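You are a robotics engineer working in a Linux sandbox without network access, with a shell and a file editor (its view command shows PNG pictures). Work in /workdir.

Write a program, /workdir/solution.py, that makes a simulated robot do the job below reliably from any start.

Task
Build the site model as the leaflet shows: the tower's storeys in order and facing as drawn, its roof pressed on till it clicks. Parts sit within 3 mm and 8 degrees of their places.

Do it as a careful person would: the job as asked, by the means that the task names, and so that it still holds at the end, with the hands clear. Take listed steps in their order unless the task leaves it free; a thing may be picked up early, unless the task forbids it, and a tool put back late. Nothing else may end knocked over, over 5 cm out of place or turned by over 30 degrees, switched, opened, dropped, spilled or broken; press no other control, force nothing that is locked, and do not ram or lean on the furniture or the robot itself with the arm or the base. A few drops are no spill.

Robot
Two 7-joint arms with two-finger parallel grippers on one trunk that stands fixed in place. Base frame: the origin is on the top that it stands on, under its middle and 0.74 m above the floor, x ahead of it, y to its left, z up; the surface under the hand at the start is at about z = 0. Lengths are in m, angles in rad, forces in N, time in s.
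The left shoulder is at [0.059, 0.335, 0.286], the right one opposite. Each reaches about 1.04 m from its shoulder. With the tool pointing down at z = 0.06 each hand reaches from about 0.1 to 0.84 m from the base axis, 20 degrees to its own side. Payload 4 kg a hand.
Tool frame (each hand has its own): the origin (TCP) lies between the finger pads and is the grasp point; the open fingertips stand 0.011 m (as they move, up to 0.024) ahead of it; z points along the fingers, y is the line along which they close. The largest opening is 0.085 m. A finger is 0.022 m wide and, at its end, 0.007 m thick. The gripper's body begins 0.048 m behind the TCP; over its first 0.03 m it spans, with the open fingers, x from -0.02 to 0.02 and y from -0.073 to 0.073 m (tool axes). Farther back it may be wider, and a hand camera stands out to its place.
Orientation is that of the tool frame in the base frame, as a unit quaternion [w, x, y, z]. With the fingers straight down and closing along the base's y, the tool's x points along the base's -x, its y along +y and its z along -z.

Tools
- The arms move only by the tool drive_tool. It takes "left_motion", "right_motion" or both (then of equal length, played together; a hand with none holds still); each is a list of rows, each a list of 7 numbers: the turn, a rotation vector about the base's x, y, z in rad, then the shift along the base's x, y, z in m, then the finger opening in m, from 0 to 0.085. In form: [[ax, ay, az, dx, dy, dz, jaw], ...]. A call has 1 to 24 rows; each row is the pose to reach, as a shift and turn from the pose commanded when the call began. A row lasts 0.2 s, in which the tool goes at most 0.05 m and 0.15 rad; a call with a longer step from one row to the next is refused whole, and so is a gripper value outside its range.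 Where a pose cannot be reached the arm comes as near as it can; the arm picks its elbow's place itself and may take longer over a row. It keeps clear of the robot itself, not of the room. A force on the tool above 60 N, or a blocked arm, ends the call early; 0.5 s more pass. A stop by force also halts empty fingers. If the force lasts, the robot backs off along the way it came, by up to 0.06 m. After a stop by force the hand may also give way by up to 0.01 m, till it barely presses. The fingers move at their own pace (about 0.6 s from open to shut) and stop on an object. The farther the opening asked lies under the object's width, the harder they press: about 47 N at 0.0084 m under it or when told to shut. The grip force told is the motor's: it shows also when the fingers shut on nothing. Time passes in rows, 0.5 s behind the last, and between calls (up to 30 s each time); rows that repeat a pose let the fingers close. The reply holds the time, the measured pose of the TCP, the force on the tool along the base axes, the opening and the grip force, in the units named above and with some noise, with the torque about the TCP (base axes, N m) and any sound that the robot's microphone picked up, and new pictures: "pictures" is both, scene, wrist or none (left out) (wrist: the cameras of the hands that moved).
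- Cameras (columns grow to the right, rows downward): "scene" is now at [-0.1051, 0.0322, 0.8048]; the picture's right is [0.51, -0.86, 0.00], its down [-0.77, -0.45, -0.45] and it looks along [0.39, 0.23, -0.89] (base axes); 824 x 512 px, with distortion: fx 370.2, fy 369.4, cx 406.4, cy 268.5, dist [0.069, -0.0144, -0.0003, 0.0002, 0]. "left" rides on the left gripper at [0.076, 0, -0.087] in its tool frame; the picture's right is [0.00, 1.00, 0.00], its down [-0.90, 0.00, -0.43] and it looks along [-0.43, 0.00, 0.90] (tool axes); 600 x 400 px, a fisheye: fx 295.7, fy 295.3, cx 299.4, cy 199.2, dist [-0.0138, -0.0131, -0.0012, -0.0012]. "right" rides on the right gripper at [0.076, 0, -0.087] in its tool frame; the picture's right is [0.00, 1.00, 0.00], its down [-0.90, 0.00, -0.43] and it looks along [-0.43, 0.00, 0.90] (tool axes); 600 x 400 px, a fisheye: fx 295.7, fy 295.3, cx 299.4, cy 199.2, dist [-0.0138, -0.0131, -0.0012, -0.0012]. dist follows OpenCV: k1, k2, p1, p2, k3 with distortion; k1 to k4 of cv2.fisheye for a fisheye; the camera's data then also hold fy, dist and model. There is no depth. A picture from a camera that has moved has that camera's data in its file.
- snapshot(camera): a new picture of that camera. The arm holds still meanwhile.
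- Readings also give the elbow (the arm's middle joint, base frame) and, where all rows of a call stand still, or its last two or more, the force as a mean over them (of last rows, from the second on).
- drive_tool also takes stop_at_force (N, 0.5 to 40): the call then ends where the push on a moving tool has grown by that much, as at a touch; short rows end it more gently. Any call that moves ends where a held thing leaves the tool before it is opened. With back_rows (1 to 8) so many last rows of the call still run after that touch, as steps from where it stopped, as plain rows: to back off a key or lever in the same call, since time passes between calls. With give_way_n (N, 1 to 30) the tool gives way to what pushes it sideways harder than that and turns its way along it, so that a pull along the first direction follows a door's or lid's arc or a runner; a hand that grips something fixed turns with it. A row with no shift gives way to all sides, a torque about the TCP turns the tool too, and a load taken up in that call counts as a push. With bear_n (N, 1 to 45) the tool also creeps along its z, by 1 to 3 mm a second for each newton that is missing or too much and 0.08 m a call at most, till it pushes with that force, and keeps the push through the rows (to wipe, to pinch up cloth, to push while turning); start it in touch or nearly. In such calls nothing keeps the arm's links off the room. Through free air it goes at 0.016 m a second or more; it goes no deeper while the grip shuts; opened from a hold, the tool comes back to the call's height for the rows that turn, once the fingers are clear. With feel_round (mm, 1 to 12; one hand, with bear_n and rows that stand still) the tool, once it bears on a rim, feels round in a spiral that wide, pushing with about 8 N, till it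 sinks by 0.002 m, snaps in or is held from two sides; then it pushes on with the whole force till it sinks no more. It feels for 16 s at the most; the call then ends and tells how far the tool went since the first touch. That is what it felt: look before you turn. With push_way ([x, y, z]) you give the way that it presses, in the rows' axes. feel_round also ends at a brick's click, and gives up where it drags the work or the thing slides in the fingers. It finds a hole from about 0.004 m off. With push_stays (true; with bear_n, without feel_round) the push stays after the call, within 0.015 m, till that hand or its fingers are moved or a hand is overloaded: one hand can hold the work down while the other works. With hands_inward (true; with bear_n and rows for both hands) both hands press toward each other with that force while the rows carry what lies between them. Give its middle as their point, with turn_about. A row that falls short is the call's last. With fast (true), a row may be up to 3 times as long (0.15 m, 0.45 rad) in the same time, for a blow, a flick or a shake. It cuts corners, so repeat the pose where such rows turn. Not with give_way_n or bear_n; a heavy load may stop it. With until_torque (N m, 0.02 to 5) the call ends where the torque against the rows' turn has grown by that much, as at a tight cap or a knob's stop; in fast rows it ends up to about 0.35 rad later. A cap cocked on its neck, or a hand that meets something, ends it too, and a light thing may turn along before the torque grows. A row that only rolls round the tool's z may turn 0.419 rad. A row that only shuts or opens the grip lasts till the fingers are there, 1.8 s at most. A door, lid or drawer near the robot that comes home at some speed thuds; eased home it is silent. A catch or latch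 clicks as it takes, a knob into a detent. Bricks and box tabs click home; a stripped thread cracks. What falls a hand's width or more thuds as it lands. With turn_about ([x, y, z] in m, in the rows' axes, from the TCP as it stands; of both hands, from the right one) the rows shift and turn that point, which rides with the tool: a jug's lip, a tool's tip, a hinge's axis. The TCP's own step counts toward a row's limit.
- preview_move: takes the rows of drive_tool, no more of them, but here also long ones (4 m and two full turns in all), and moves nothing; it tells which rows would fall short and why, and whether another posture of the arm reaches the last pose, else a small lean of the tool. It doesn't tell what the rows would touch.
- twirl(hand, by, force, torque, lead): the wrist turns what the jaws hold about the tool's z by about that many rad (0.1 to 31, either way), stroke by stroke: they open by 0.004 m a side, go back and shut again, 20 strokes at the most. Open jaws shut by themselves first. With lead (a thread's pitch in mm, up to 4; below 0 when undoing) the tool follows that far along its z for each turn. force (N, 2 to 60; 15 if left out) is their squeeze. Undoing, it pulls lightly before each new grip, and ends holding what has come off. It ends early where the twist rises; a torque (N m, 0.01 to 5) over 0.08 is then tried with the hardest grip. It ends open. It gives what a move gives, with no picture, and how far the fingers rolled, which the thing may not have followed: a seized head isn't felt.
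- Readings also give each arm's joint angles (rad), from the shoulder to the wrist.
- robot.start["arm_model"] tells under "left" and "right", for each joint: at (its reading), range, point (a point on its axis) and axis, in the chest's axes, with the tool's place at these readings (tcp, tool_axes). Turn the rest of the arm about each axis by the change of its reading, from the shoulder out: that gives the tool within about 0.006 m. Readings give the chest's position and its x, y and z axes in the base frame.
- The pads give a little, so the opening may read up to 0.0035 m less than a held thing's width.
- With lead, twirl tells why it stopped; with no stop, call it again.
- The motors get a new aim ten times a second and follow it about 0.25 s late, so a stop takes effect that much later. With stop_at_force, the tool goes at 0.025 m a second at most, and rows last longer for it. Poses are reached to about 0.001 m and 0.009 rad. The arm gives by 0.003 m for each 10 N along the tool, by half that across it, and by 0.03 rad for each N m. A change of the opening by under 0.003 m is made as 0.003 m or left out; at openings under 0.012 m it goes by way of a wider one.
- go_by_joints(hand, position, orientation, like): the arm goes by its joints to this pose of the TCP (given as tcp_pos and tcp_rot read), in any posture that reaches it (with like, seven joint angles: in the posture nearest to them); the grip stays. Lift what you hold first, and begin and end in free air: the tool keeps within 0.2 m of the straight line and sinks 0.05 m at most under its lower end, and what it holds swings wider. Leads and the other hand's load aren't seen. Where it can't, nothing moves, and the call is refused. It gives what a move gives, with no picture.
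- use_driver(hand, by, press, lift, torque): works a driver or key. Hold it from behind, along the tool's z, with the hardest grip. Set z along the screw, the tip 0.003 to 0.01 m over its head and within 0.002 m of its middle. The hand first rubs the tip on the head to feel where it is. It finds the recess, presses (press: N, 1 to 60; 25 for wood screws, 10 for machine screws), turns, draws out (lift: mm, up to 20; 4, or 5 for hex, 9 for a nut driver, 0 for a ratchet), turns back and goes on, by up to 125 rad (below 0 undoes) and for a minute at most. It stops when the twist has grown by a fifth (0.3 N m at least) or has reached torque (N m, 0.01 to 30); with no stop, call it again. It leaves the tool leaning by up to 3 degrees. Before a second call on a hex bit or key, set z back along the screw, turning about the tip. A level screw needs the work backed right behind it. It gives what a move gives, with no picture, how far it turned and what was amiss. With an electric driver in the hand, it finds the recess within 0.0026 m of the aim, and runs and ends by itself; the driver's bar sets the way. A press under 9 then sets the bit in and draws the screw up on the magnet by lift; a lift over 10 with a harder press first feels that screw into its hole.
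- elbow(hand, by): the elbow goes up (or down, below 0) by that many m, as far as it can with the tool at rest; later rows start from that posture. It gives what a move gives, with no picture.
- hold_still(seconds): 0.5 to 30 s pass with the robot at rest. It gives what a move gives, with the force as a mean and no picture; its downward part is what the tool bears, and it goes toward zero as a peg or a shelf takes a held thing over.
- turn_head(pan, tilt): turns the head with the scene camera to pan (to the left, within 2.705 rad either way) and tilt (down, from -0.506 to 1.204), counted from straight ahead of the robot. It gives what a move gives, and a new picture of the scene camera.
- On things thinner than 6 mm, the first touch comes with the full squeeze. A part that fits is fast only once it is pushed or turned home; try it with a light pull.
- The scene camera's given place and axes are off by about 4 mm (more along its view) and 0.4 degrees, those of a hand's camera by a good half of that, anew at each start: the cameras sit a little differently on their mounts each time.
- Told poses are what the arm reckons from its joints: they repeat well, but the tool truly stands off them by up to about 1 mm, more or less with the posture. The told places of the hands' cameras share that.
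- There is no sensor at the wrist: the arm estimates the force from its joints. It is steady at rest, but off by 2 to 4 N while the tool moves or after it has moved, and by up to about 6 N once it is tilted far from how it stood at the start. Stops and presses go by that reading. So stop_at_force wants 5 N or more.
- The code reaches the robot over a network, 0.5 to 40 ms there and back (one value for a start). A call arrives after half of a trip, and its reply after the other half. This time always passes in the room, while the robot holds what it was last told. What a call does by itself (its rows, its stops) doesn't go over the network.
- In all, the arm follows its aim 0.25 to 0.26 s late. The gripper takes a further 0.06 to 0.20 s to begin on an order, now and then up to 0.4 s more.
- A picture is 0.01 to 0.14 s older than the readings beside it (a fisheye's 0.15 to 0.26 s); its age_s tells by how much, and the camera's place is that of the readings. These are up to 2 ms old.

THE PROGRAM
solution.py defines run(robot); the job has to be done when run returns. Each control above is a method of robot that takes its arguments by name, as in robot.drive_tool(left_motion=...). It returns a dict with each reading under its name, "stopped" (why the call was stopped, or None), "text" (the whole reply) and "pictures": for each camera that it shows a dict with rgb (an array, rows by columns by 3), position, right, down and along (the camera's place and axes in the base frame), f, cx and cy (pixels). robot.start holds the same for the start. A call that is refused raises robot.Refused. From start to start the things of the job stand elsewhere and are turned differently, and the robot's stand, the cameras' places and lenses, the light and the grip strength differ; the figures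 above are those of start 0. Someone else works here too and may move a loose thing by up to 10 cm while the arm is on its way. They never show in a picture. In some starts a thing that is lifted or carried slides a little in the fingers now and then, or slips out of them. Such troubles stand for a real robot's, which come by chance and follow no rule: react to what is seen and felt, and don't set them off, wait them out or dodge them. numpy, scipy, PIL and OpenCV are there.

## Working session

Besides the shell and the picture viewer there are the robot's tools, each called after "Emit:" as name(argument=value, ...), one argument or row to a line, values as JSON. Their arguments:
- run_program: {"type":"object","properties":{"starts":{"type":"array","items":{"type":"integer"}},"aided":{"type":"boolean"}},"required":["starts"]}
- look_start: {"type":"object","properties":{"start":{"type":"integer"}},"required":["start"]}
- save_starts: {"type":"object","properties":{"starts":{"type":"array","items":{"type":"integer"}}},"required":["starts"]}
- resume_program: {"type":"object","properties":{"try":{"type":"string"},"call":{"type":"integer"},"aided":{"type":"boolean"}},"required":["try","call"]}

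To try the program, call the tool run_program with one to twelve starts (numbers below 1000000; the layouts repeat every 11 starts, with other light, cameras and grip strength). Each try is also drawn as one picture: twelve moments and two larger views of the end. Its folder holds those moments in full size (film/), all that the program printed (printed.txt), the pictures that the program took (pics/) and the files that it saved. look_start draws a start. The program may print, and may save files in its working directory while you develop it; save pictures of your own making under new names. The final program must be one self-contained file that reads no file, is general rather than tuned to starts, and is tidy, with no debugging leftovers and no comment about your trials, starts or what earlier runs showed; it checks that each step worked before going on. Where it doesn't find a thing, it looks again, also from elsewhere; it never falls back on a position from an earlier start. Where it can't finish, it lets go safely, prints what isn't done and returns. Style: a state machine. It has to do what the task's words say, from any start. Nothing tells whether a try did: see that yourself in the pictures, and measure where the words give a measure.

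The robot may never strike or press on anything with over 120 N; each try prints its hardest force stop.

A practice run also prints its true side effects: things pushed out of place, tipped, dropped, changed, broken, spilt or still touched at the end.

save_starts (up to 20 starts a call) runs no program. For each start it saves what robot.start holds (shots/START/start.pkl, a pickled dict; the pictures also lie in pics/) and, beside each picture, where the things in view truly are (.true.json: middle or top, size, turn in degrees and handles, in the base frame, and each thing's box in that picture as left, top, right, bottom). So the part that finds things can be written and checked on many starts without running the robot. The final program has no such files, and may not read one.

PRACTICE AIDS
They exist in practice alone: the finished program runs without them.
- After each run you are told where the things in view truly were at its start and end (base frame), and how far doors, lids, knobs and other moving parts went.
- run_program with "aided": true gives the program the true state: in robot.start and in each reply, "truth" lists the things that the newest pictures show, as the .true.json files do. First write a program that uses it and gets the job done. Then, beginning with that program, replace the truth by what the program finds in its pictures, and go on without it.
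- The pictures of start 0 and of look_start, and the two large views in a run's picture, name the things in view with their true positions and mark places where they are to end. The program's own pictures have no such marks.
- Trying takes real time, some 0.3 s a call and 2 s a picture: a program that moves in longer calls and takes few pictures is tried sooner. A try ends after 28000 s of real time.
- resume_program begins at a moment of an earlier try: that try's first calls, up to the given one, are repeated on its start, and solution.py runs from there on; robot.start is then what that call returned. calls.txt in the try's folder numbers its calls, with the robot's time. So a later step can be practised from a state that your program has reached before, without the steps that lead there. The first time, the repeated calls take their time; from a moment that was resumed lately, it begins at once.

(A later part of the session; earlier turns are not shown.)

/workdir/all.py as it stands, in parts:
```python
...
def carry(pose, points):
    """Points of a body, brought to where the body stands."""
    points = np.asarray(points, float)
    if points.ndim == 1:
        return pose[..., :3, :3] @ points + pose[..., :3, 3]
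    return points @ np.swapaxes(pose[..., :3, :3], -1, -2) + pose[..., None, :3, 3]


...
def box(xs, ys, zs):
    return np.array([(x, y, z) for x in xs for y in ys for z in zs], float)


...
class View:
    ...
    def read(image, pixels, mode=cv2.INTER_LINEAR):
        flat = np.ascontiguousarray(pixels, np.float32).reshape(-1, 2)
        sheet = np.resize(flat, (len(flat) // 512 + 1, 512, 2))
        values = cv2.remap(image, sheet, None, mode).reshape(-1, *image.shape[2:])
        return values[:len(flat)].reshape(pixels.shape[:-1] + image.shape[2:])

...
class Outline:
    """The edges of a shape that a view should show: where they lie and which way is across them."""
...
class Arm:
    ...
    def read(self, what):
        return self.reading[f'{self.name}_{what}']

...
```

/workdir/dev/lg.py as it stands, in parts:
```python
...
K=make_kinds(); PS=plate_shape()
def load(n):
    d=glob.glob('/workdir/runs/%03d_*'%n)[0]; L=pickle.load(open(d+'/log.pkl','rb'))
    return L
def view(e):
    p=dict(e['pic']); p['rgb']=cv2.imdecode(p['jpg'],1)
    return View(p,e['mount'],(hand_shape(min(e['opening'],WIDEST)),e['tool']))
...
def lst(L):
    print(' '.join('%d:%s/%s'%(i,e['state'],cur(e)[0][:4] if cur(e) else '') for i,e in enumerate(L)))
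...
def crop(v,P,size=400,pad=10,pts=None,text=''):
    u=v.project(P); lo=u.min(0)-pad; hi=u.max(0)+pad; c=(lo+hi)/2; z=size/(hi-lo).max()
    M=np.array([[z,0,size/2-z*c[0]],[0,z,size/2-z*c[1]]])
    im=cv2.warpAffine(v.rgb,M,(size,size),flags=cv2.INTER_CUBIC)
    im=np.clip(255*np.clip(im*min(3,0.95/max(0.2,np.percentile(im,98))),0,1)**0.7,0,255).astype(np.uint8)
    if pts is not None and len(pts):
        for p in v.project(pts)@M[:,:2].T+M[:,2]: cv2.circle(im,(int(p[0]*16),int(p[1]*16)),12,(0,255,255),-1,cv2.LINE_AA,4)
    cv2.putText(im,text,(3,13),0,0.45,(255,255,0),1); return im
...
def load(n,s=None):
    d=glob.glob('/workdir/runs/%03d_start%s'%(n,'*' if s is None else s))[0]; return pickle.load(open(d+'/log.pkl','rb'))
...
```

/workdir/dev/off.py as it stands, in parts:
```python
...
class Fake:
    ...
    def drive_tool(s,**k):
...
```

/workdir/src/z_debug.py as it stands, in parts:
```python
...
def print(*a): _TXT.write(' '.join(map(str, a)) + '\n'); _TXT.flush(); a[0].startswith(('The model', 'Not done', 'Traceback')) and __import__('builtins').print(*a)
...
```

```bash
cd /workdir; cat src/f_parts.py src/e_hand.py src/h_plan.py; grep -c " w6 " runs/0[2-4]*/debug.txt | grep -v ":0"
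```

```text
# ------------------------------------------------------------------ kinds of parts and the leaflet

class Kind:
    """What is known of one kind of part; measures in mm, origin in the middle of its underside.

    sides: for each way to pinch it, the direction in which the fingers close and the height at which that line cuts
    the upright, the width, and of the face that is touched its half length and its low and high edge.
    turns: in how many turns about its upright it looks the same. rests: what may point up once it has toppled.
    least_view: from how far off its upright (degrees) the camera sees its foot. steady: whether it can stand aslant.
    """

    def __init__(self, colour, shape, blocks, sides, turns, rests, least_view=0, steady=True):
        self.colour, self.shape, self.blocks, self.sides = colour, shape, blocks, sides
        self.twins = frame(axes=turn(np.arange(turns)[:, None] * Z * 2 * np.pi / turns))
        self.rests = [Rotation.align_vectors([Z], [up])[0].as_matrix() for up in [Z, *rests]]
        self.least_view, self.steady = least_view * DEG, steady

    def lying(self, axes, x, y, floor):
        """The pose (or poses) in which the part, turned so, has its middle over x, y and rests on the floor."""
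        middle = axes @ self.shape.middle
        lowest = (axes[..., 2, :] @ self.shape.corners.T).min(-1)
        return frame(np.stack(np.broadcast_arrays(x - middle[..., 0], y - middle[..., 1], floor - lowest), -1), axes)

    @cached_property
    def grips(self):
        """All sound ways to hold the part: tool poses in its frame, widths, and costs."""
        found = []
        for way, level, width, half, low, high in self.sides:
            face = box(np.linspace(-half, half, 2 * int(half / 2) + 1), (0,), np.linspace(low, high, 9)) * MM
            reach = max(0.7 * half, 7)
            spots = box(np.linspace(-reach, reach, 5), (0,), np.linspace(low + 4, high + 2, 6))[:, None] * MM
            pitches = turn(np.arange(0, 360, 7.5)[:, None] * DEG * Y)
            axes = np.concatenate([pitches, pitches @ turn(Z * np.pi)])
            spots = np.where(axes[:, 2:, 2] > 0.1, spots * (1, 1, -1) + (low + high) * MM * Z, spots)
            tools = frame(spots - axes[:, :, 2] * (fingertip(width * MM) - 10 * MM), axes).reshape(-1, 4, 4)
            on_pad = (carry(inverse(tools), face) - Z * fingertip(width * MM)) / MM
            touch = (np.abs(on_pad[..., 0]) < 9.5) & (on_pad[..., 2] < -1.5) & (on_pad[..., 2] > -34)
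            if half:
                firmness = touch.mean(1) * 2 * half * (high - low) / 260
            else:
                firmness = touch.mean(1) * (high - low) / 9
            middle = touch @ face / np.maximum(touch.sum(1), 1)[:, None]
            cost = 3 * np.maximum(0, 1 - firmness) + np.abs(middle[:, 0]) / (25 * MM)
            tools = frame(level * MM * Z, Rotation.align_vectors([way], [Y])[0].as_matrix()) @ tools
            keep = (firmness > 0.45) | (touch.mean(1) > 0.4)
            hand = hand_blocks((width + 5) * MM)[:4] + hand_blocks(width * MM)[4:]
            keep[keep] = clearance(hand, tools[keep], self.blocks) > 2 * MM
            found.append((tools[keep], np.full(keep.sum(), width * MM), cost[keep]))
        return [np.concatenate(column) for column in zip(*found)]


def make_kinds():
    """The kit's kinds of parts, by name."""
    def storey(colour, width=42, hole=-11.05, terrace=True):
        return Kind(colour, storey_shape(colour, width, hole, terrace),
                    Blocks.of((-29, 29), (-width / 2, width / 2), (0, 22)),
                    [(Y, 0, width, 28, 1, 21), (X, 0, 58, width / 2 - 1, 1, 21),
                     (Z, 11, 22, 28, 1 - width / 2, width / 2 - 1)],
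                    1 if terrace else 2, [X, -X, Y, -Y, -Z])

    return {
        'hall': Kind('yellow', hall_shape(),
                     Blocks.of((-29, 29), (-18, 18), (0, 23)) + Blocks.of((-29, 29), (-14, 14), (9, 37), 8),
                     [(Y, 0, 36, 28, 1, 22), (X, 0, 58, 14, 1, 26)], 2, [X, Y, (0, 14, -18)]),
        'dome': Kind('purple', dome_shape(),
                     Blocks.of((-25, 25), (-25, 25), (-9, 41), 25) + Blocks.of((-19, 19), (-19, 19), (0, 20)),
                     [(Y, 0, 50, 0, 1, 20)], 12, [X, (1, 0, -1), -Z]),
        'bridge': Kind('pink', bridge_shape(), Blocks.of((-35, 35), (-9, 9), (0, 17)),
                       [(Y, 0, 18, 24, 1, 15), (X, 0, 70, 8, 0, 9)], 2, [Y, -Z]),
        'tree': Kind('green', tree_shape(),
                     Blocks.of((-12, 12), (-12, 12), (17, 48), 11) + Blocks.of((-3, 3), (-3, 3), (0, 20), 1),
                     [(Y, 0, 24, 0, 24, 35), (Y, 0, 6, 0, 1, 8)], 24,
                     [(1, 0, rise) for rise in (0, 0.37, -0.45, -0.85, -1.5)], least_view=48, steady=False),
        'orange storey': storey('orange', 58, 0, False), 'white storey': storey('white'),
        'teal storey': storey('teal'), 'blue storey': storey('blue'),
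        'roof': Kind('red', roof_shape(),
                     Blocks.of((-17, 17), (-15, 15), (0, 15)) + Blocks.of((-2, 2), (-2, 2), (15, 34)),
                     [(Y, 0, 30, 16, 1, 14), (X, 0, 34, 14, 1, 14)], 2, [X, Y, (19, 0, -16), (0, 19, -14)])}


class Place:
    """Where a part belongs on the plate, and how far above that (entry, mm) it first meets its seat.

    Below the height inside, it has surely passed the rim. The roof stays proud of its place till it is pressed.
    """

    FLOOR = 1.0

    def __init__(self, kind, at, z, bearing, entry, hole=0.0):
        axes = turn(Z * bearing * DEG)
        self.kind, self.entry, self.inside = kind, entry * MM, max(entry - 5, 0.6 * entry) * MM
        self.proud = 2 * MM * (kind == 'roof')
        self.pose = frame((np.r_[at, z + self.FLOOR] - axes @ X * hole) * MM, axes)


def leaflet_steps():
    """The leaflet's steps in order; the places within one step may be filled in any order."""
    tower = [('orange storey', 90, 0), ('white storey', -90, -11.05), ('teal storey', 90, -11.05),
             ('white storey', -90, -11.05), ('blue storey', 90, -11.05), ('roof', 90, 0)]
    return ([[Place('hall', HALL_SEAT, 0, 90, SEAT_TOP)], [Place('dome', DOME_RING, 0, 0, SEAT_TOP)],
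             [Place('bridge', np.mean(ABUTMENTS, 0), ABUTMENT_TOP, 90, PEG_TOP - ABUTMENT_TOP)],
             [Place('tree', at, -0.5, 0, SOCKET_TOP + 0.5) for at in SOCKETS]]
            + [[Place(kind, CORE, 22 * level, bearing, CORE_TOP - 22 * level, hole)]
               for level, (kind, bearing, hole) in enumerate(tower)])


def plate_blocks():
    """The plate with all that is fixed on it, in its own frame."""
    def stud(at, half_x, half_y, top):
        return Blocks.of((at[0] - half_x, at[0] + half_x), (at[1] - half_y, at[1] + half_y), (-5, top))

    blocks = (Blocks.of((-80, 80), (-120, 120), (-PLATE_SIZE[2], 0)) + stud(CORE, 7, 9, CORE_TOP)
              + stud(HALL_SEAT, 21.5, 32.5, SEAT_TOP) + stud(DOME_RING, 28, 28, SEAT_TOP))
    for at in SOCKETS:
        blocks += stud(at, 7, 7, SOCKET_TOP)
    for at in ABUTMENTS:
        blocks += stud(at, 9, 6, ABUTMENT_TOP) + stud(at, 2.5, 2.5, PEG_TOP)
    return blocks


# ------------------------------------------------------------------ room for the hand

class Blocks:
    """Rounded boxes: poses, half sizes of their cores, and the radii by which the cores are padded."""

    def __init__(self, poses, halves, radii):
        self.poses, self.halves, self.radii = poses, halves, radii

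    @classmethod
    def of(cls, xs, ys, zs, radius=0.0, pose=np.eye(4)):
        """One block from its outer measures in mm."""
        low, high = np.sort([xs, ys, zs], axis=1).T * MM
        halves = np.maximum((high - low) / 2 - radius * MM, 0)
        return cls((pose @ frame((low + high) / 2))[None], halves[None], np.array([radius * MM]))

    @classmethod
    def rod(cls, start, end, radius):
        """Capsules between points, in m."""
        start, end = np.atleast_2d(start, end)
        way = unit(end - start + 1e-9)
        side = unit(np.cross(way, (0.36, 0.48, 0.8)))
        poses = frame((start + end) / 2, np.stack([side, np.cross(way, side), way], -1))
        return cls(poses, np.linalg.norm(end - start, axis=1)[:, None] / 2 * Z, np.ones(len(start)) * radius)

    def __add__(self, other):
        return Blocks(np.concatenate([self.poses, other.poses]), np.concatenate([self.halves, other.halves]),
                      np.concatenate([self.radii, other.radii]))

    def __getitem__(self, rows):
        return Blocks(self.poses[rows], self.halves[rows], self.radii[rows])

    def at(self, pose, margin=0.0):
        """The blocks at one pose, or at each of many, padded by a margin."""
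        poses = (pose[..., None, :, :] @ self.poses).reshape(-1, 4, 4)
        copies = len(poses) // len(self.poses)
        return Blocks(poses, np.tile(self.halves, (copies, 1)), np.tile(self.radii, copies) + margin)

    def gaps(self, other, far=0.03):
        """For each block a lower bound of its distance to the other blocks, far at the most."""
        gaps = np.full(len(self.poses), far, float)
        size = np.linalg.norm(self.halves, axis=1) + self.radii
        for pose, half, radius in zip(other.poses, other.halves, other.radii):
            middle = (self.poses[:, :3, 3] - pose[:3, 3]) @ pose[:3, :3]
            outward = middle - np.clip(middle, -half, half)
            near = np.flatnonzero(np.linalg.norm(outward, axis=1) - size - radius < gaps)
            if len(near) == 0:
                continue
            own = np.swapaxes(self.poses[near, :3, :3], 1, 2) @ pose[:3, :3]
            middle, halves = middle[near], self.halves[near]
            reach = np.clip(-np.einsum('nij,nj->ni', own, middle), -halves, halves)
            nearest = middle + np.einsum('ni,nij->nj', reach, own)
            ways = unit(1e-9 + np.concatenate([
                own, np.broadcast_to(np.eye(3), own.shape), np.cross(own[:, :, None], np.eye(3)).reshape(-1, 9, 3),
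                outward[near, None], (nearest - np.clip(nearest, -half, half))[:, None]], axis=1))
            apart = (np.abs(np.einsum('nkj,nj->nk', ways, middle)) - np.abs(ways) @ half
                     - np.einsum('nki,ni->nk', np.abs(ways @ np.swapaxes(own, 1, 2)), halves))
            gaps[near] = np.minimum(gaps[near], apart.max(1) - self.radii[near] - radius)
        return gaps

    def shape(self):
        """The blocks as a body that hides other things from a camera."""
        corners = box((-1, 1), (-1, 1), (-1, 1))
        return Shape([('dark', carry(pose, corners * (half + radius)) / MM)
                      for pose, half, radius in zip(self.poses, self.halves, self.radii)], pitch=30)


def clearance(blocks, poses, obstacles, far=0.03):
    """The room between the blocks and the obstacles at each of the poses."""
    gaps = [blocks.at(batch).gaps(obstacles, far) for batch in batches(poses, 600)]
    return np.concatenate(gaps).reshape(len(poses), len(blocks.poses)).min(1)


def lowest(blocks, poses):
    """The height of the blocks' lowest point at each of the poses."""
    placed = blocks.at(poses)
    bottoms = placed.poses[:, 2, 3] - (np.abs(placed.poses[:, 2, :3]) * placed.halves).sum(1) - placed.radii
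    return bottoms.reshape(len(poses), -1).min(1)


WIDEST = 0.085
CAMERA = np.array([0.076, 0, -0.087])


def fingertip(opening):
    """How far the fingertips stand ahead of the TCP; they advance as the fingers close."""
    return np.sqrt(57.5 ** 2 - (opening / MM / 2 - 5.7) ** 2) * MM - 0.033


def hand_blocks(opening):
    """The hand in its tool frame: first the four blocks of the fingertips, then linkage, body and camera."""
    inner, tip = opening / MM / 2, fingertip(opening) / MM

    def link(start, end, width, thickness):
        way = np.subtract(end, start)
        pose = frame(np.r_[0, start] * MM, turn(-X * np.arctan2(*way)))
        return Blocks.of((-width / 2, width / 2), (-thickness / 2, thickness / 2), (-5, np.hypot(*way) + 5), 3, pose)

    swing = np.arctan2(37, 44) - np.arctan2(inner - 5.7, tip + 33) - 0.12
    crank = (30.6 + 31.7 * np.cos(swing), -83.5 + 31.7 * np.sin(swing))
    tips = Blocks.of((-11, 11), (inner, inner + 8), (tip - 38, tip)) + Blocks.of(
        (-11, 11), (inner + 4, inner + 14), (tip - 40, tip - 5), 2)
    links = (link((13, -77.5), (inner + 7.5, tip - 44.5), 39, 12) + link(crank, (inner + 25.5, tip - 51), 30, 14)
             + link((inner + 8, tip - 42), (inner + 25, tip - 50), 28, 14) + link((30.6, -83.5), crank, 30, 16))
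    mirror = frame(axes=turn(Z * np.pi))
    return (tips + tips.at(mirror) + links + links.at(mirror)
            + Blocks.of((-20, 20), (-19, 19), (-80, -50), 2) + Blocks.of((-32, 32), (-22, 22), (-100, -59), 2)
            + Blocks.of((-33, 33), (-40, 40), (-112, -70), 12)
            + Blocks.of((-40, 40), (-42, 42), (-170, -80), 38) + Blocks.of((-57, -25), (-17, 17), (-121, -83), 2)
            + Blocks.of((61, 100), (-15, 15), (-117, -78), 4) + Blocks.of((30, 75), (-12, 12), (-125, -100), 2)
            + Blocks.of((20, 83), (-47, 47), (-173, -129), 10) + Blocks.rod(-0.17 * Z, -0.31 * Z, 0.048))


def hand_shape(opening):
    """What of the hand its own camera sees."""
    return hand_blocks(opening)[:14].at(np.eye(4), MM * np.r_[0, 1, 0, np.ones(11)]).shape()


# ------------------------------------------------------------------ choosing a grip

STEEPEST = 62 * DEG  # the most that a hand leans
FINGER_GAP, RELEASE_GAP = 6.5 * MM, 3.5 * MM  # between each finger and the part, to take it and to let it go
SQUEEZE = 7 * MM  # how far under a part's width the fingers are told to close
HOVER = 0.05  # the height from which a part is approached
STRADDLE = 0.013  # the opening with which the fingertips pass the roof's mast
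SHUT, STROKE = 0.004, 0.05  # the opening with which a wedged part is pushed, and how far


def opened(width, gap):
    return min(WIDEST, width + 2 * gap)


def pointing_down(yaws, pitches, rolls=(0,)):
    """Tool axes for all pairings of these angles (degrees) off straight down, and the three angles of each (rad)."""
    yaw, pitch, roll = box(yaws, pitches, rolls).T * DEG
    return turn(yaw[:, None] * Z) @ turn(pitch[:, None] * Y) @ turn((roll + np.pi)[:, None] * X), yaw, pitch, roll


def holding_costs(room, poses, grips, widths, gap, rise=HOVER):
    """What it costs to hold a part at each pose by each grip, to open the fingers there by the gap and to rise."""
    tools = poses[:, None] @ grips
    costs = np.full(tools.shape[:2], np.inf)
    usable = (-tools[..., 2, 2] > np.cos(STEEPEST)) & (np.abs(tools[..., 2, 1]) < 0.55)
    for width in np.unique(widths):
        chosen = usable & (widths == width)
        if not chosen.any():
            continue
        low, shut = tools[chosen], hand_blocks(width)
        hand = shut[:1] + shut[2:3] + hand_blocks(opened(width, gap))
        slack, room_left = room.check(low, hand, 1.5 * MM)[1:]
        for height in np.linspace(rise, 0, int(rise / 0.055) + 2)[:-1]:
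            live = room_left > 1.5 * MM
            if live.any():
                above = room.check(shifted(low[live], Z * height), hand, 1.5 * MM)
                slack[live], room_left[live] = np.minimum((slack[live], room_left[live]), above[1:])
        cost = (np.arccos(np.clip(-low[:, 2, 2], -1, 1)) ** 2 + 1.5 * ramp(slack, 0.2, 0) + room.wariness(low)
                + 3 * ramp(room_left, 4 * MM, 1.5 * MM) + 1.2 * ramp(room_left, 15 * MM, 3 * MM))
        costs[chosen] = np.where(room_left > 1.5 * MM, cost, np.inf)
    return costs


def grip_costs(room, kind, pose, gap, rise=HOVER, here=None):
    """For each grip: its cost at the best of the pose's twins, and which twin that is."""
    twins = pose @ kind.twins
    costs = holding_costs(room, twins, *kind.grips[:2], gap, rise)
    usable = np.isfinite(costs)
    if here is not None and usable.any():
        costs[usable] += 0.15 * np.abs(room.chain.solve((twins[:, None] @ kind.grips[0])[usable])[0] - here).max(1)
    return costs.min(0), kind.twins[costs.argmin(0)]


def stage_costs(room, kind, stages, other_end, gap):
    """For each stage and grip: the cost of holding the part there, added to the grip's cost at its other end."""
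    costs = np.full((len(stages), len(other_end)), np.inf)
    ways = np.c_[kind.grips[0][:, :3, 1:3].reshape(-1, 6).round(2), kind.grips[1]]
    bins = np.unique(ways, axis=0, return_inverse=True)[1].ravel()
    order = np.lexsort((other_end, bins))
    rank = np.arange(len(order)) - np.searchsorted(bins[order], bins[order])
    rows = order[(rank < 6) & np.isfinite(other_end[order])]
    if len(rows):
        costs[:, rows] = holding_costs(room, stages, kind.grips[0][rows], kind.grips[1][rows], gap) + other_end[rows]
    return costs


def view_costs(kind):
    """How badly each grip lets the hand's camera see the part's foot."""
    grips = kind.grips[0]
    slant = np.arccos(unit(carry(grips, CAMERA) - kind.shape.middle)[:, 2])
    if kind.least_view:
        return np.where(slant > kind.least_view, ramp(slant, kind.least_view + 0.2, kind.least_view), np.inf)
    return 1.5 * ramp(slant, 60 * DEG, 90 * DEG)
runs/025_start143/debug.txt:1
runs/026_start145/debug.txt:1
runs/027_start159/debug.txt:1
runs/031_start173/debug.txt:2
runs/034_start189/debug.txt:1
runs/034_start191/debug.txt:6
runs/037_start205/debug.txt:2
runs/037_start207/debug.txt:1
runs/045_start403/debug.txt:7
runs/045_start406/debug.txt:1
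runs/045_start409/debug.txt:1
runs/045_start410/debug.txt:1
```

```bash
cd /workdir; for f in $(grep -l " w6 " runs/0[2-4]*/debug.txt); do echo "== $f"; grep -A5 " w6 " $f | grep -v "elbow\|~ " | grep " w6 \|grip\|confirm\|not where" | cut -c1-150; done
```

```text
== runs/025_start143/debug.txt
[369.7] choose (cpu 5.9) >>> green right cost 18.6 w6 tilt 97 STAGE [0.33 0.1  0.02] at [121. 315.  11.] up 0.07
    #45 confirm True [ 0.29 -0.4  -0.25  0.35 -0.52 -0.64] m0.60 c0.37
[378.4] grip (cpu 0.2) opening 5.2 force 37
== runs/026_start145/debug.txt
[465.9] choose (cpu 3.1) >>> green right cost 15.1 w6 tilt 127 STAGE [ 0.3  -0.07  0.02] at [  30. -396.   11.] up -0.02
    #48 confirm True [ 1.06  0.9  -0.45 -0.73  0.43 -0.4 ] m0.47 c0.23
grip: the part slipped out of the fingers
== runs/027_start159/debug.txt
[407.8] choose (cpu 6.5) >>> green right cost 15.5 w6 tilt 105 STAGE [0.35 0.08 0.02] at [ 76. 264.  11.] up 0.09
    #62 confirm True [-0.63  0.48  1.37 -0.94  0.2   0.08] m0.68 c0.47
[428.3] grip (cpu 0.1) opening 5.2 force 44
== runs/031_start173/debug.txt
[384.7] choose (cpu 3.7) >>> green right cost 14.1 w6 tilt 97 STAGE [0.25 0.08 0.01] at [ 140. -454.   13.] up -0.14
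the green part is not where it was
[464.0] choose (cpu 2.8) >>> green right cost 14.4 w6 tilt -97 STAGE [0.22 0.05 0.01] at [ 140. -454.   13.] up -0.12
    #71 confirm True [ 0.24  0.25 -0.67 -0.62  1.48 -0.07] m0.50 c0.56
[471.1] grip (cpu 0.1) opening 4.1 force 32
== runs/034_start189/debug.txt
[330.0] choose (cpu 3.7) >>> green right cost 12.2 w6 tilt 104 STAGE [ 0.29 -0.07  0.02] at [ 200. -514.   21.] up 0.00
    #51 confirm True [ 0.28 -0.11 -0.38 -0.01  0.01 -0.09] m0.62 c0.40
[336.2] grip (cpu 0.2) opening 4.4 force 34
== runs/034_start191/debug.txt
[283.5] choose (cpu 4.6) >>> green right cost 15.3 w6 tilt -97 STAGE [0.3  0.11 0.02] at [ 406. -654.   12.] up 0.00
    #44 confirm True [-0.48 -0.71 -0.45 -0.08  0.24  0.14] m0.78 c0.75
grip: the fingers did not close on the part
[301.1] choose (cpu 4.8) >>> green right cost 18.5 w6 tilt -97 STAGE [0.3  0.11 0.02] at [ 405. -655.   12.] up -0.02
    #47 confirm True [-0.49 -0.29 -1.06  0.41  1.45 -0.23] m0.79 c0.73
grip: the fingers did not close on the part
[319.0] choose (cpu 5.0) >>> green right cost 20.4 w6 tilt -97 STAGE [0.3  0.11 0.02] at [ 406. -656.   11.] up -0.08
    #50 confirm True [-0.63 -0.25 -0.98  0.37  1.5  -0.43] m0.79 c0.73
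grip: the fingers did not close on the part
[337.3] choose (cpu 5.0) >>> green right cost 23.4 w6 tilt -97 STAGE [0.3  0.11 0.02] at [ 406. -656.   11.] up -0.11
    #53 confirm True [-0.88 -0.18 -0.69  0.3   1.29 -0.83] m0.73 c0.68
grip: the fingers did not close on the part
[355.1] choose (cpu 5.1) >>> green right cost 13.5 w6 tilt 97 STAGE [0.3  0.11 0.02] at [ 406. -656.   12.] up -0.15
    #56 confirm True [-0.48 -0.06 -0.62 -0.35 -1.65  0.56] m0.62 c0.52
grip: the fingers did not close on the part
[383.4] choose (cpu 4.8) >>> green right cost 18.8 w6 tilt -75 STAGE [0.3  0.11 0.02] at [ 406. -655.   13.] up -0.06
    #59 confirm True [-1.02  0.25 -0.51  0.14  1.03 -0.25] m0.56 c0.44
[393.0] grip (cpu 0.2) opening 5.2 force 36
== runs/037_start205/debug.txt
[445.7] choose (cpu 6.6) >>> green right cost 12.4 w6 tilt 97 STAGE [0.36 0.06 0.02] at [392. 306.  26.] up -0.65
    #66 confirm True [-0.98 -0.46 -0.15 -0.4   0.22  0.06] m0.67 c0.48
grip: the fingers did not close on the part
[467.8] choose (cpu 7.8) >>> green right cost 12.8 w6 tilt 112 STAGE [0.36 0.06 0.02] at [391. 305.  26.] up -0.64
    #69 confirm True [ 1.01  0.41 -0.05 -0.04  0.15 -0.32] m0.55 c0.31
[478.9] grip (cpu 0.2) opening 3.1 force 34
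== runs/037_start207/debug.txt
[304.1] choose (cpu 4.3) >>> green right cost 15.5 w6 tilt -105 STAGE [0.19 0.05 0.01] at [ 275. -240.   41.] up -0.00
    #43 confirm True [-0.29  0.37 -0.33 -0.05  0.35  0.03] m0.87 c0.66
[317.7] grip (cpu 0.2) opening 4.8 force 40
== runs/045_start403/debug.txt
[272.2] choose (cpu 4.2) >>> green right cost 12.3 w6 tilt -104 STAGE [0.36 0.06 0.02] at [178. 410.  18.] up -0.64
[283.2] choose (cpu 5.0) >>> green right cost 12.1 w6 tilt -97 STAGE [0.36 0.06 0.02] at [175. 412.  16.] up -0.40
the green part is not where it was
[357.2] choose (cpu 5.8) >>> green right cost 12.3 w6 tilt 97 STAGE [0.36 0.06 0.02] at [177. 411.  18.] up -0.66
    #54 confirm True [-0.39  0.31 -0.13  0.22  0.32  0.1 ] m0.65 c0.28
grip: the fingers did not close on the part
[380.6] choose (cpu 5.8) >>> green right cost 12.7 w6 tilt -104 STAGE [0.36 0.06 0.02] at [176. 411.  19.] up -0.68
    #57 confirm False [ 0.18  0.24  0.07  0.02 -0.02  0.  ] m0.28 c0.80
grip: the part is not between the fingers
[410.7] choose (cpu 5.8) >>> green left cost 13.9 w6 tilt 97 STAGE [0.36 0.06 0.02] at [178. 411.  18.] up -0.68
    #60 confirm True [-0.56 -0.22 -0.16 -0.81  0.35 -1.77] m0.62 c0.15
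grip: the fingers did not close on the part
[440.9] choose (cpu 4.5) >>> green left cost 12.8 w6 tilt -97 STAGE [0.35 0.09 0.02] at [177. 414.  20.] up -0.67
the green part is not where it was
[482.5] choose (cpu 6.0) >>> green left cost 13.4 w6 tilt -112 STAGE [0.35 0.09 0.02] at [178. 414.  18.] up -0.64
the green part is not where it was
== runs/045_start406/debug.txt
[357.8] choose (cpu 4.3) >>> green right cost 12.9 w6 tilt -97 STAGE [ 0.31 -0.11  0.02] at [  25. -253.   17.] up -0.65
    #50 confirm True [-0.24 -0.18  0.18  0.34  0.23  0.08] m0.67 c0.41
grip: the fingers did not close on the part
== runs/045_start409/debug.txt
[372.4] choose (cpu 3.7) >>> green left cost 13.6 w6 tilt 97 STAGE [ 0.29 -0.07  0.02] at [ 209. -185.   20.] up 0.01
    #51 confirm True [-0.04 -0.18  0.18  0.16  0.37 -0.17] m0.65 c0.52
[394.5] grip (cpu 0.2) opening 5.3 force 35
== runs/045_start410/debug.txt
[440.7] choose (cpu 2.9) >>> green left cost 11.8 w6 tilt 97 STAGE [0.31 0.08 0.01] at [ 132. -319.   12.] up -0.03
    #55 confirm True [-0.05  0.34 -0.39  0.64 -0.3  -0.22] m0.58 c0.40
[447.4] grip (cpu 0.1) opening 4.7 force 41
```

```bash
cd /workdir; cat > /tmp/e.py <<'E'
exec(open('/workdir/dev/lg.py').read())
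L=load(45,403); lst(L)
ims=[]
for i in [39,40,41,42,53,54,55,56,57,59,60,61]:
    e=L[i]; v=view(e)
    th=[t for t in e['things'] if t[0]=='tree' and not t[2]]
    P=carry(np.eye(4),box((0.15,0.2),(0.385,0.44),(0,0.04)))
    pts=Outline(v,K['tree'].shape,th[0][1]).points if th else None
    ims.append(crop(v,P,400,pts=pts,text='%d %s'%(i,e['state'])))
cv2.imwrite('v/a.png',np.vstack([np.hstack(ims[k:k+4]) for k in range(0,12,4)])[...,::-1])
E
python3 /tmp/e.py
```

```text
0:survey/ 1:survey/ 2:survey/ 3:survey/ 4:survey/ 5:survey/ 6:survey/ 7:survey/ 8:reach/hall 9:grip/hall 10:align/hall 11:align/hall 12:verify/hall 13:reach/dome 14:grip/dome 15:align/dome 16:align/dome 17:verify/dome 18:reach/brid 19:reach/brid 20:reach/brid 21:reach/brid 22:grip/brid 23:align/brid 24:align/brid 25:verify/brid 26:reach/tree 27:grip/tree 28:recover/ 29:reach/tree 30:grip/tree 31:align/tree 32:align/tree 33:verify/tree 34:reach/tree 35:grip/tree 36:align/tree 37:align/tree 38:verify/tree 39:examine/tree 40:examine/tree 41:reach/tree 42:reach/tree 43:search/ 44:search/ 45:search/ 46:examine/ 47:examine/ 48:search/ 49:search/ 50:search/ 51:examine/ 52:examine/ 53:reach/tree 54:grip/tree 55:recover/tree 56:reach/tree 57:grip/tree 58:recover/tree 59:reach/tree 60:grip/tree 61:recover/tree 62:reach/tree 63:search/ 64:search/ 65:search/ 66:examine/ 67:examine/ 68:reach/tree 69:search/ 70:search/ 71:examine/ 72:examine/ 73:search/ 74:search/ 75:search/ 76:examine/ 77:examine/ 78:search/ 79:search/ 80:search/ 81:search/ 82:search/ 83:search/ 84:search/ 85:search/ 86:reach/tree 87:search/ 88:search/ 89:search/ 90:examine/ 91:examine/ 92:search/ 93:search/ 94:search/ 95:examine/ 96:examine/ 97:search/ 98:search/ 99:search/ 100:examine/ 101:examine/ 102:search/ 103:search/ 104:search/ 105:examine/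 106:examine/
```

View /workdir/v/a.png

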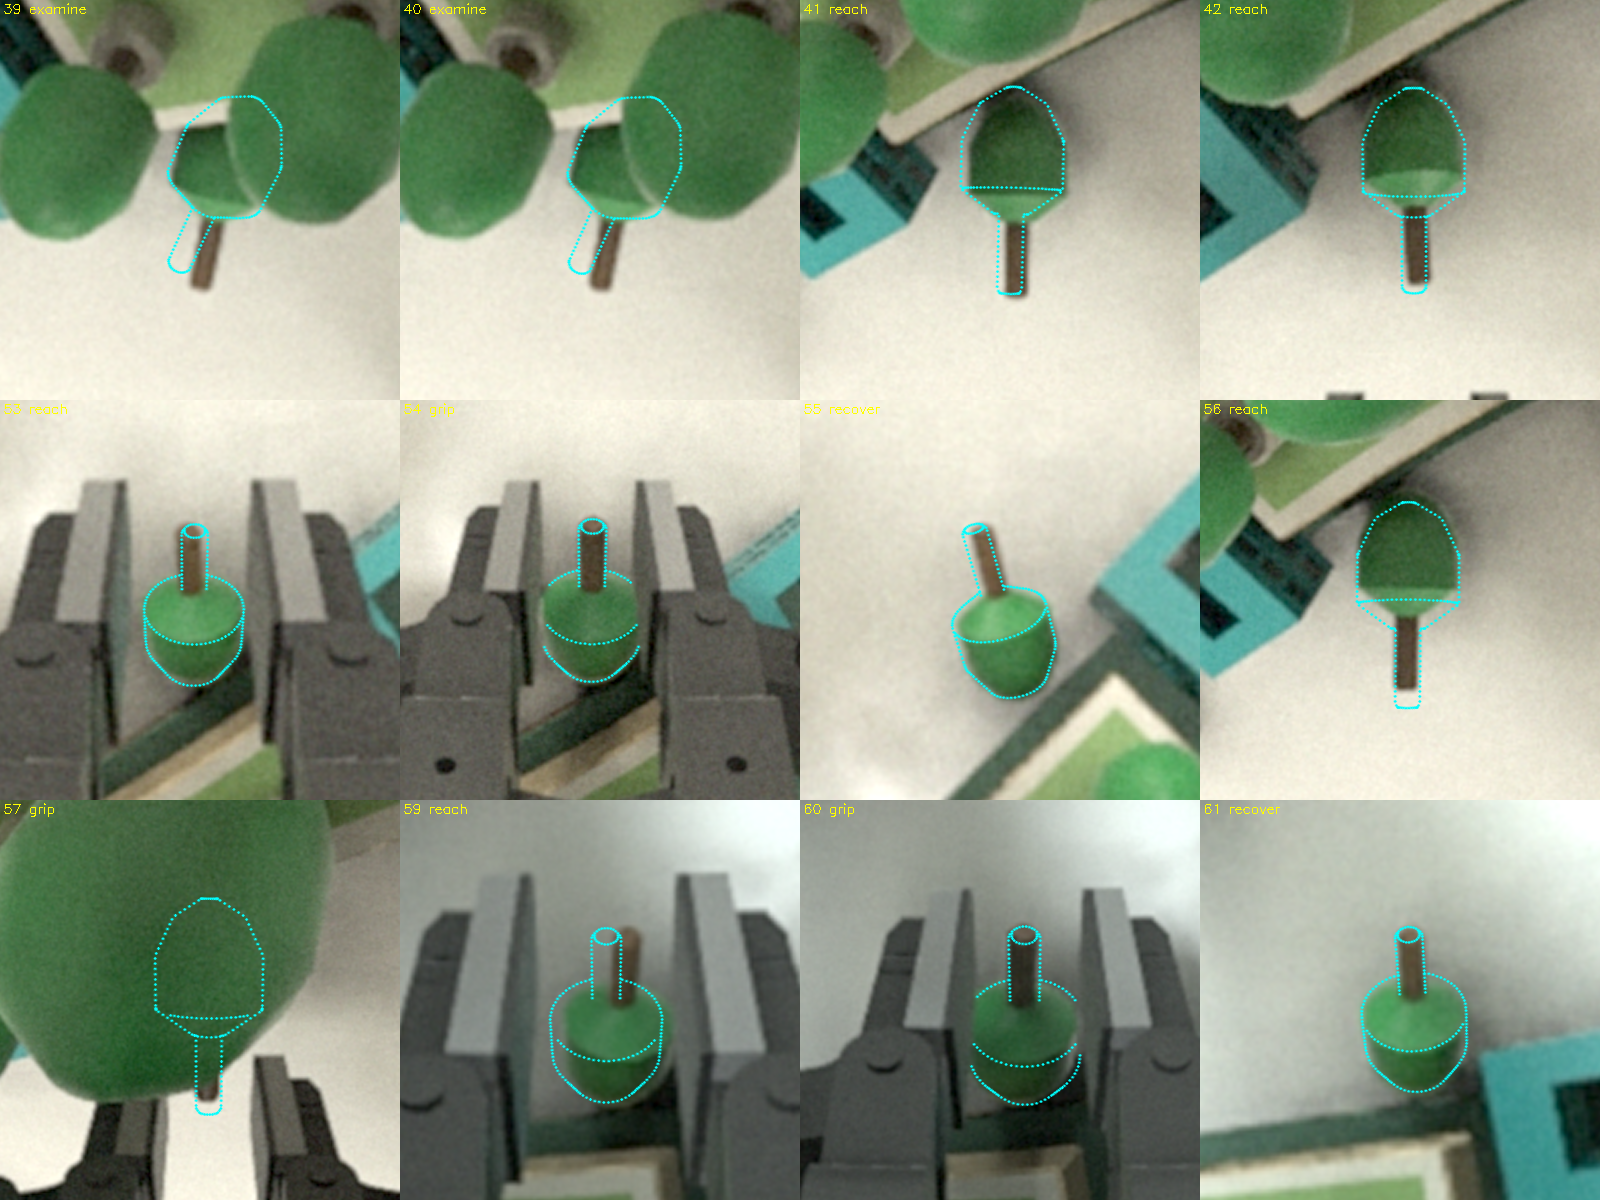

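```bash
cd /workdir; cat > solution.py <<'E'
def run(robot):
    s=robot.start
    print(s['right_opening'], s['right_grip_force'], s['right_contact_force'], s['stopped'])
    print(s['text'][:900])
    robot.snapshot(camera='right')
    r=robot.hold_still(seconds=1.0); print(r['right_opening'], r['right_grip_force'])
    r=robot.drive_tool(right_motion=[[0,0,0,0,0,0,0]]*2); print(r['right_opening'], r['right_grip_force'])
    robot.snapshot(camera='right')
    r=robot.drive_tool(right_motion=[[0,0,0,0,0,.01,0],[0,0,0,0,0,.02,0],[0,0,0,0,0,.02,0]]); print(r['right_opening'], r['right_grip_force'])
    robot.snapshot(camera='right')
E
sed -n 172,182p runs/045_start403/calls.txt; head -3 runs/045_start403/calls.txt
```

```text
172 357.2 s drive_tool
173 357.2 s snapshot
174 366.0 s drive_tool
175 366.0 s snapshot
176 371.2 s drive_tool
177 373.5 s drive_tool
178 373.6 s snapshot
179 375.0 s drive_tool
180 376.1 s drive_tool
181 377.8 s drive_tool
182 379.0 s elbow
1 4.4 s drive_tool
2 5.2 s elbow
3 8.7 s drive_tool
```

Emit:
resume_program(
  try="045_start403",
  call=179,
)

```text
start 403: the program ran to its end; ended at 379 s after 6 calls; force stops 0; side effects: none; picture: runs/046_start403/film.png
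truly, at the start (base frame, m): orange storey block middle [0.441, 0.32, 0.019], turned 178.0 degrees; white storey block middle [0.19, 0.561, 0.018], turned -122.0 degrees; teal storey block middle [0.216, 0.454, 0.019], turned 2.0 degrees; white storey block middle [0.299, 0.481, 0.019], turned -90.0 degrees; blue storey block middle [0.436, 0.569, 0.019], turned 111.0 degrees; market hall middle [0.455, 0.15, 0.025], turned -116.0 degrees; planetarium dome middle [0.426, 0.054, 0.029], turned -146.0 degrees; foot bridge middle [0.423, 0.239, 0.017], turned -111.0 degrees; model tree middle [0.124, 0.269, 0.024], turned -84.0 degrees; model tree middle [0.122, 0.155, 0.024], turned -6.0 degrees; model tree middle [0.038, 0.204, 0.024], turned -57.0 degrees; tower roof middle [0.363, 0.625, 0.025], turned 25.0 degrees; control board leaflet middle [0.622, 0.525, 0.133], turned -90.0 degrees; site model leaflet middle [0.617, 0.083, 0.133], turned -89.0 degrees; drop off tray middle [0.508, 0.92, 0.03], turned -90.0 degrees; model kit board middle [0.323, 0.3, 0.009], turned -90.0 degrees
truly, at the end (base frame, m): orange storey block middle [0.441, 0.32, 0.019], turned 178.0 degrees; white storey block middle [0.19, 0.561, 0.018], turned -122.0 degrees; teal storey block middle [0.216, 0.454, 0.019], turned 2.0 degrees; white storey block middle [0.299, 0.481, 0.019], turned -90.0 degrees; blue storey block middle [0.436, 0.569, 0.019], turned 111.0 degrees; market hall middle [0.332, 0.234, 0.048], turned -90.0 degrees; planetarium dome middle [0.243, 0.216, 0.05], turned 90.0 degrees; foot bridge middle [0.241, 0.296, 0.048], turned -90.0 degrees; model tree middle [0.23, 0.358, 0.053], turned -127.0 degrees; tower roof middle [0.363, 0.625, 0.025], turned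 25.0 degrees; site plate middle [0.286, 0.3, 0.077], turned -90.0 degrees; model kit board middle [0.323, 0.3, 0.009], turned -90.0 degrees
0.0036 0.0 [0.3, -0.1, -0.8] None
time: 375.0
left_tcp_pos: [0.2514, 0.5608, 0.4496]
left_tcp_rot: [0.003, 0.905, 0.426, -0.002]
left_contact_force: [0.0, -2.3, 0.8]
left_mean force: [0.01, -2.22, 0.73]
left_torque: [0.41, 0.02, 0.06]
left_opening: 0.0571
left_grip_force: 0.0
left_joint angles: [-0.726, -0.024, 0.155, 1.426, 0.0, 1.745, 0.002]
left_elbow: [0.0501, 0.3281, 0.707]
right_tcp_pos: [0.1706, 0.4103, 0.0518]
right_tcp_rot: [-0.275, 0.238, 0.921, 0.136]
right_contact_force: [0.3, -0.1, -0.8]
right_mean force: [0.69, 0.06, -0.24]
right_torque: [0.16, 0.07, 0.09]
right_opening: 0.0036
right_grip_force: 0.0
right_joint angles: [1.059, 1.218, -0.384, 0.846, -0.295, 0.923, 1.632]
right_elbow: [0.2579, 0.011, 0.4327]
right joints allow a turn about the tool's z of: [4.887, -1.745]
chest position: [-0.0001, 0.0001, 0.2858]
chest axes: [[1.0, 0.0, 0.0], [0.0, 1.0, 0.0], [0.0, 0.0, 1.0]]
0.0036 0.0
0.0 36.5
0.0 37.0
```

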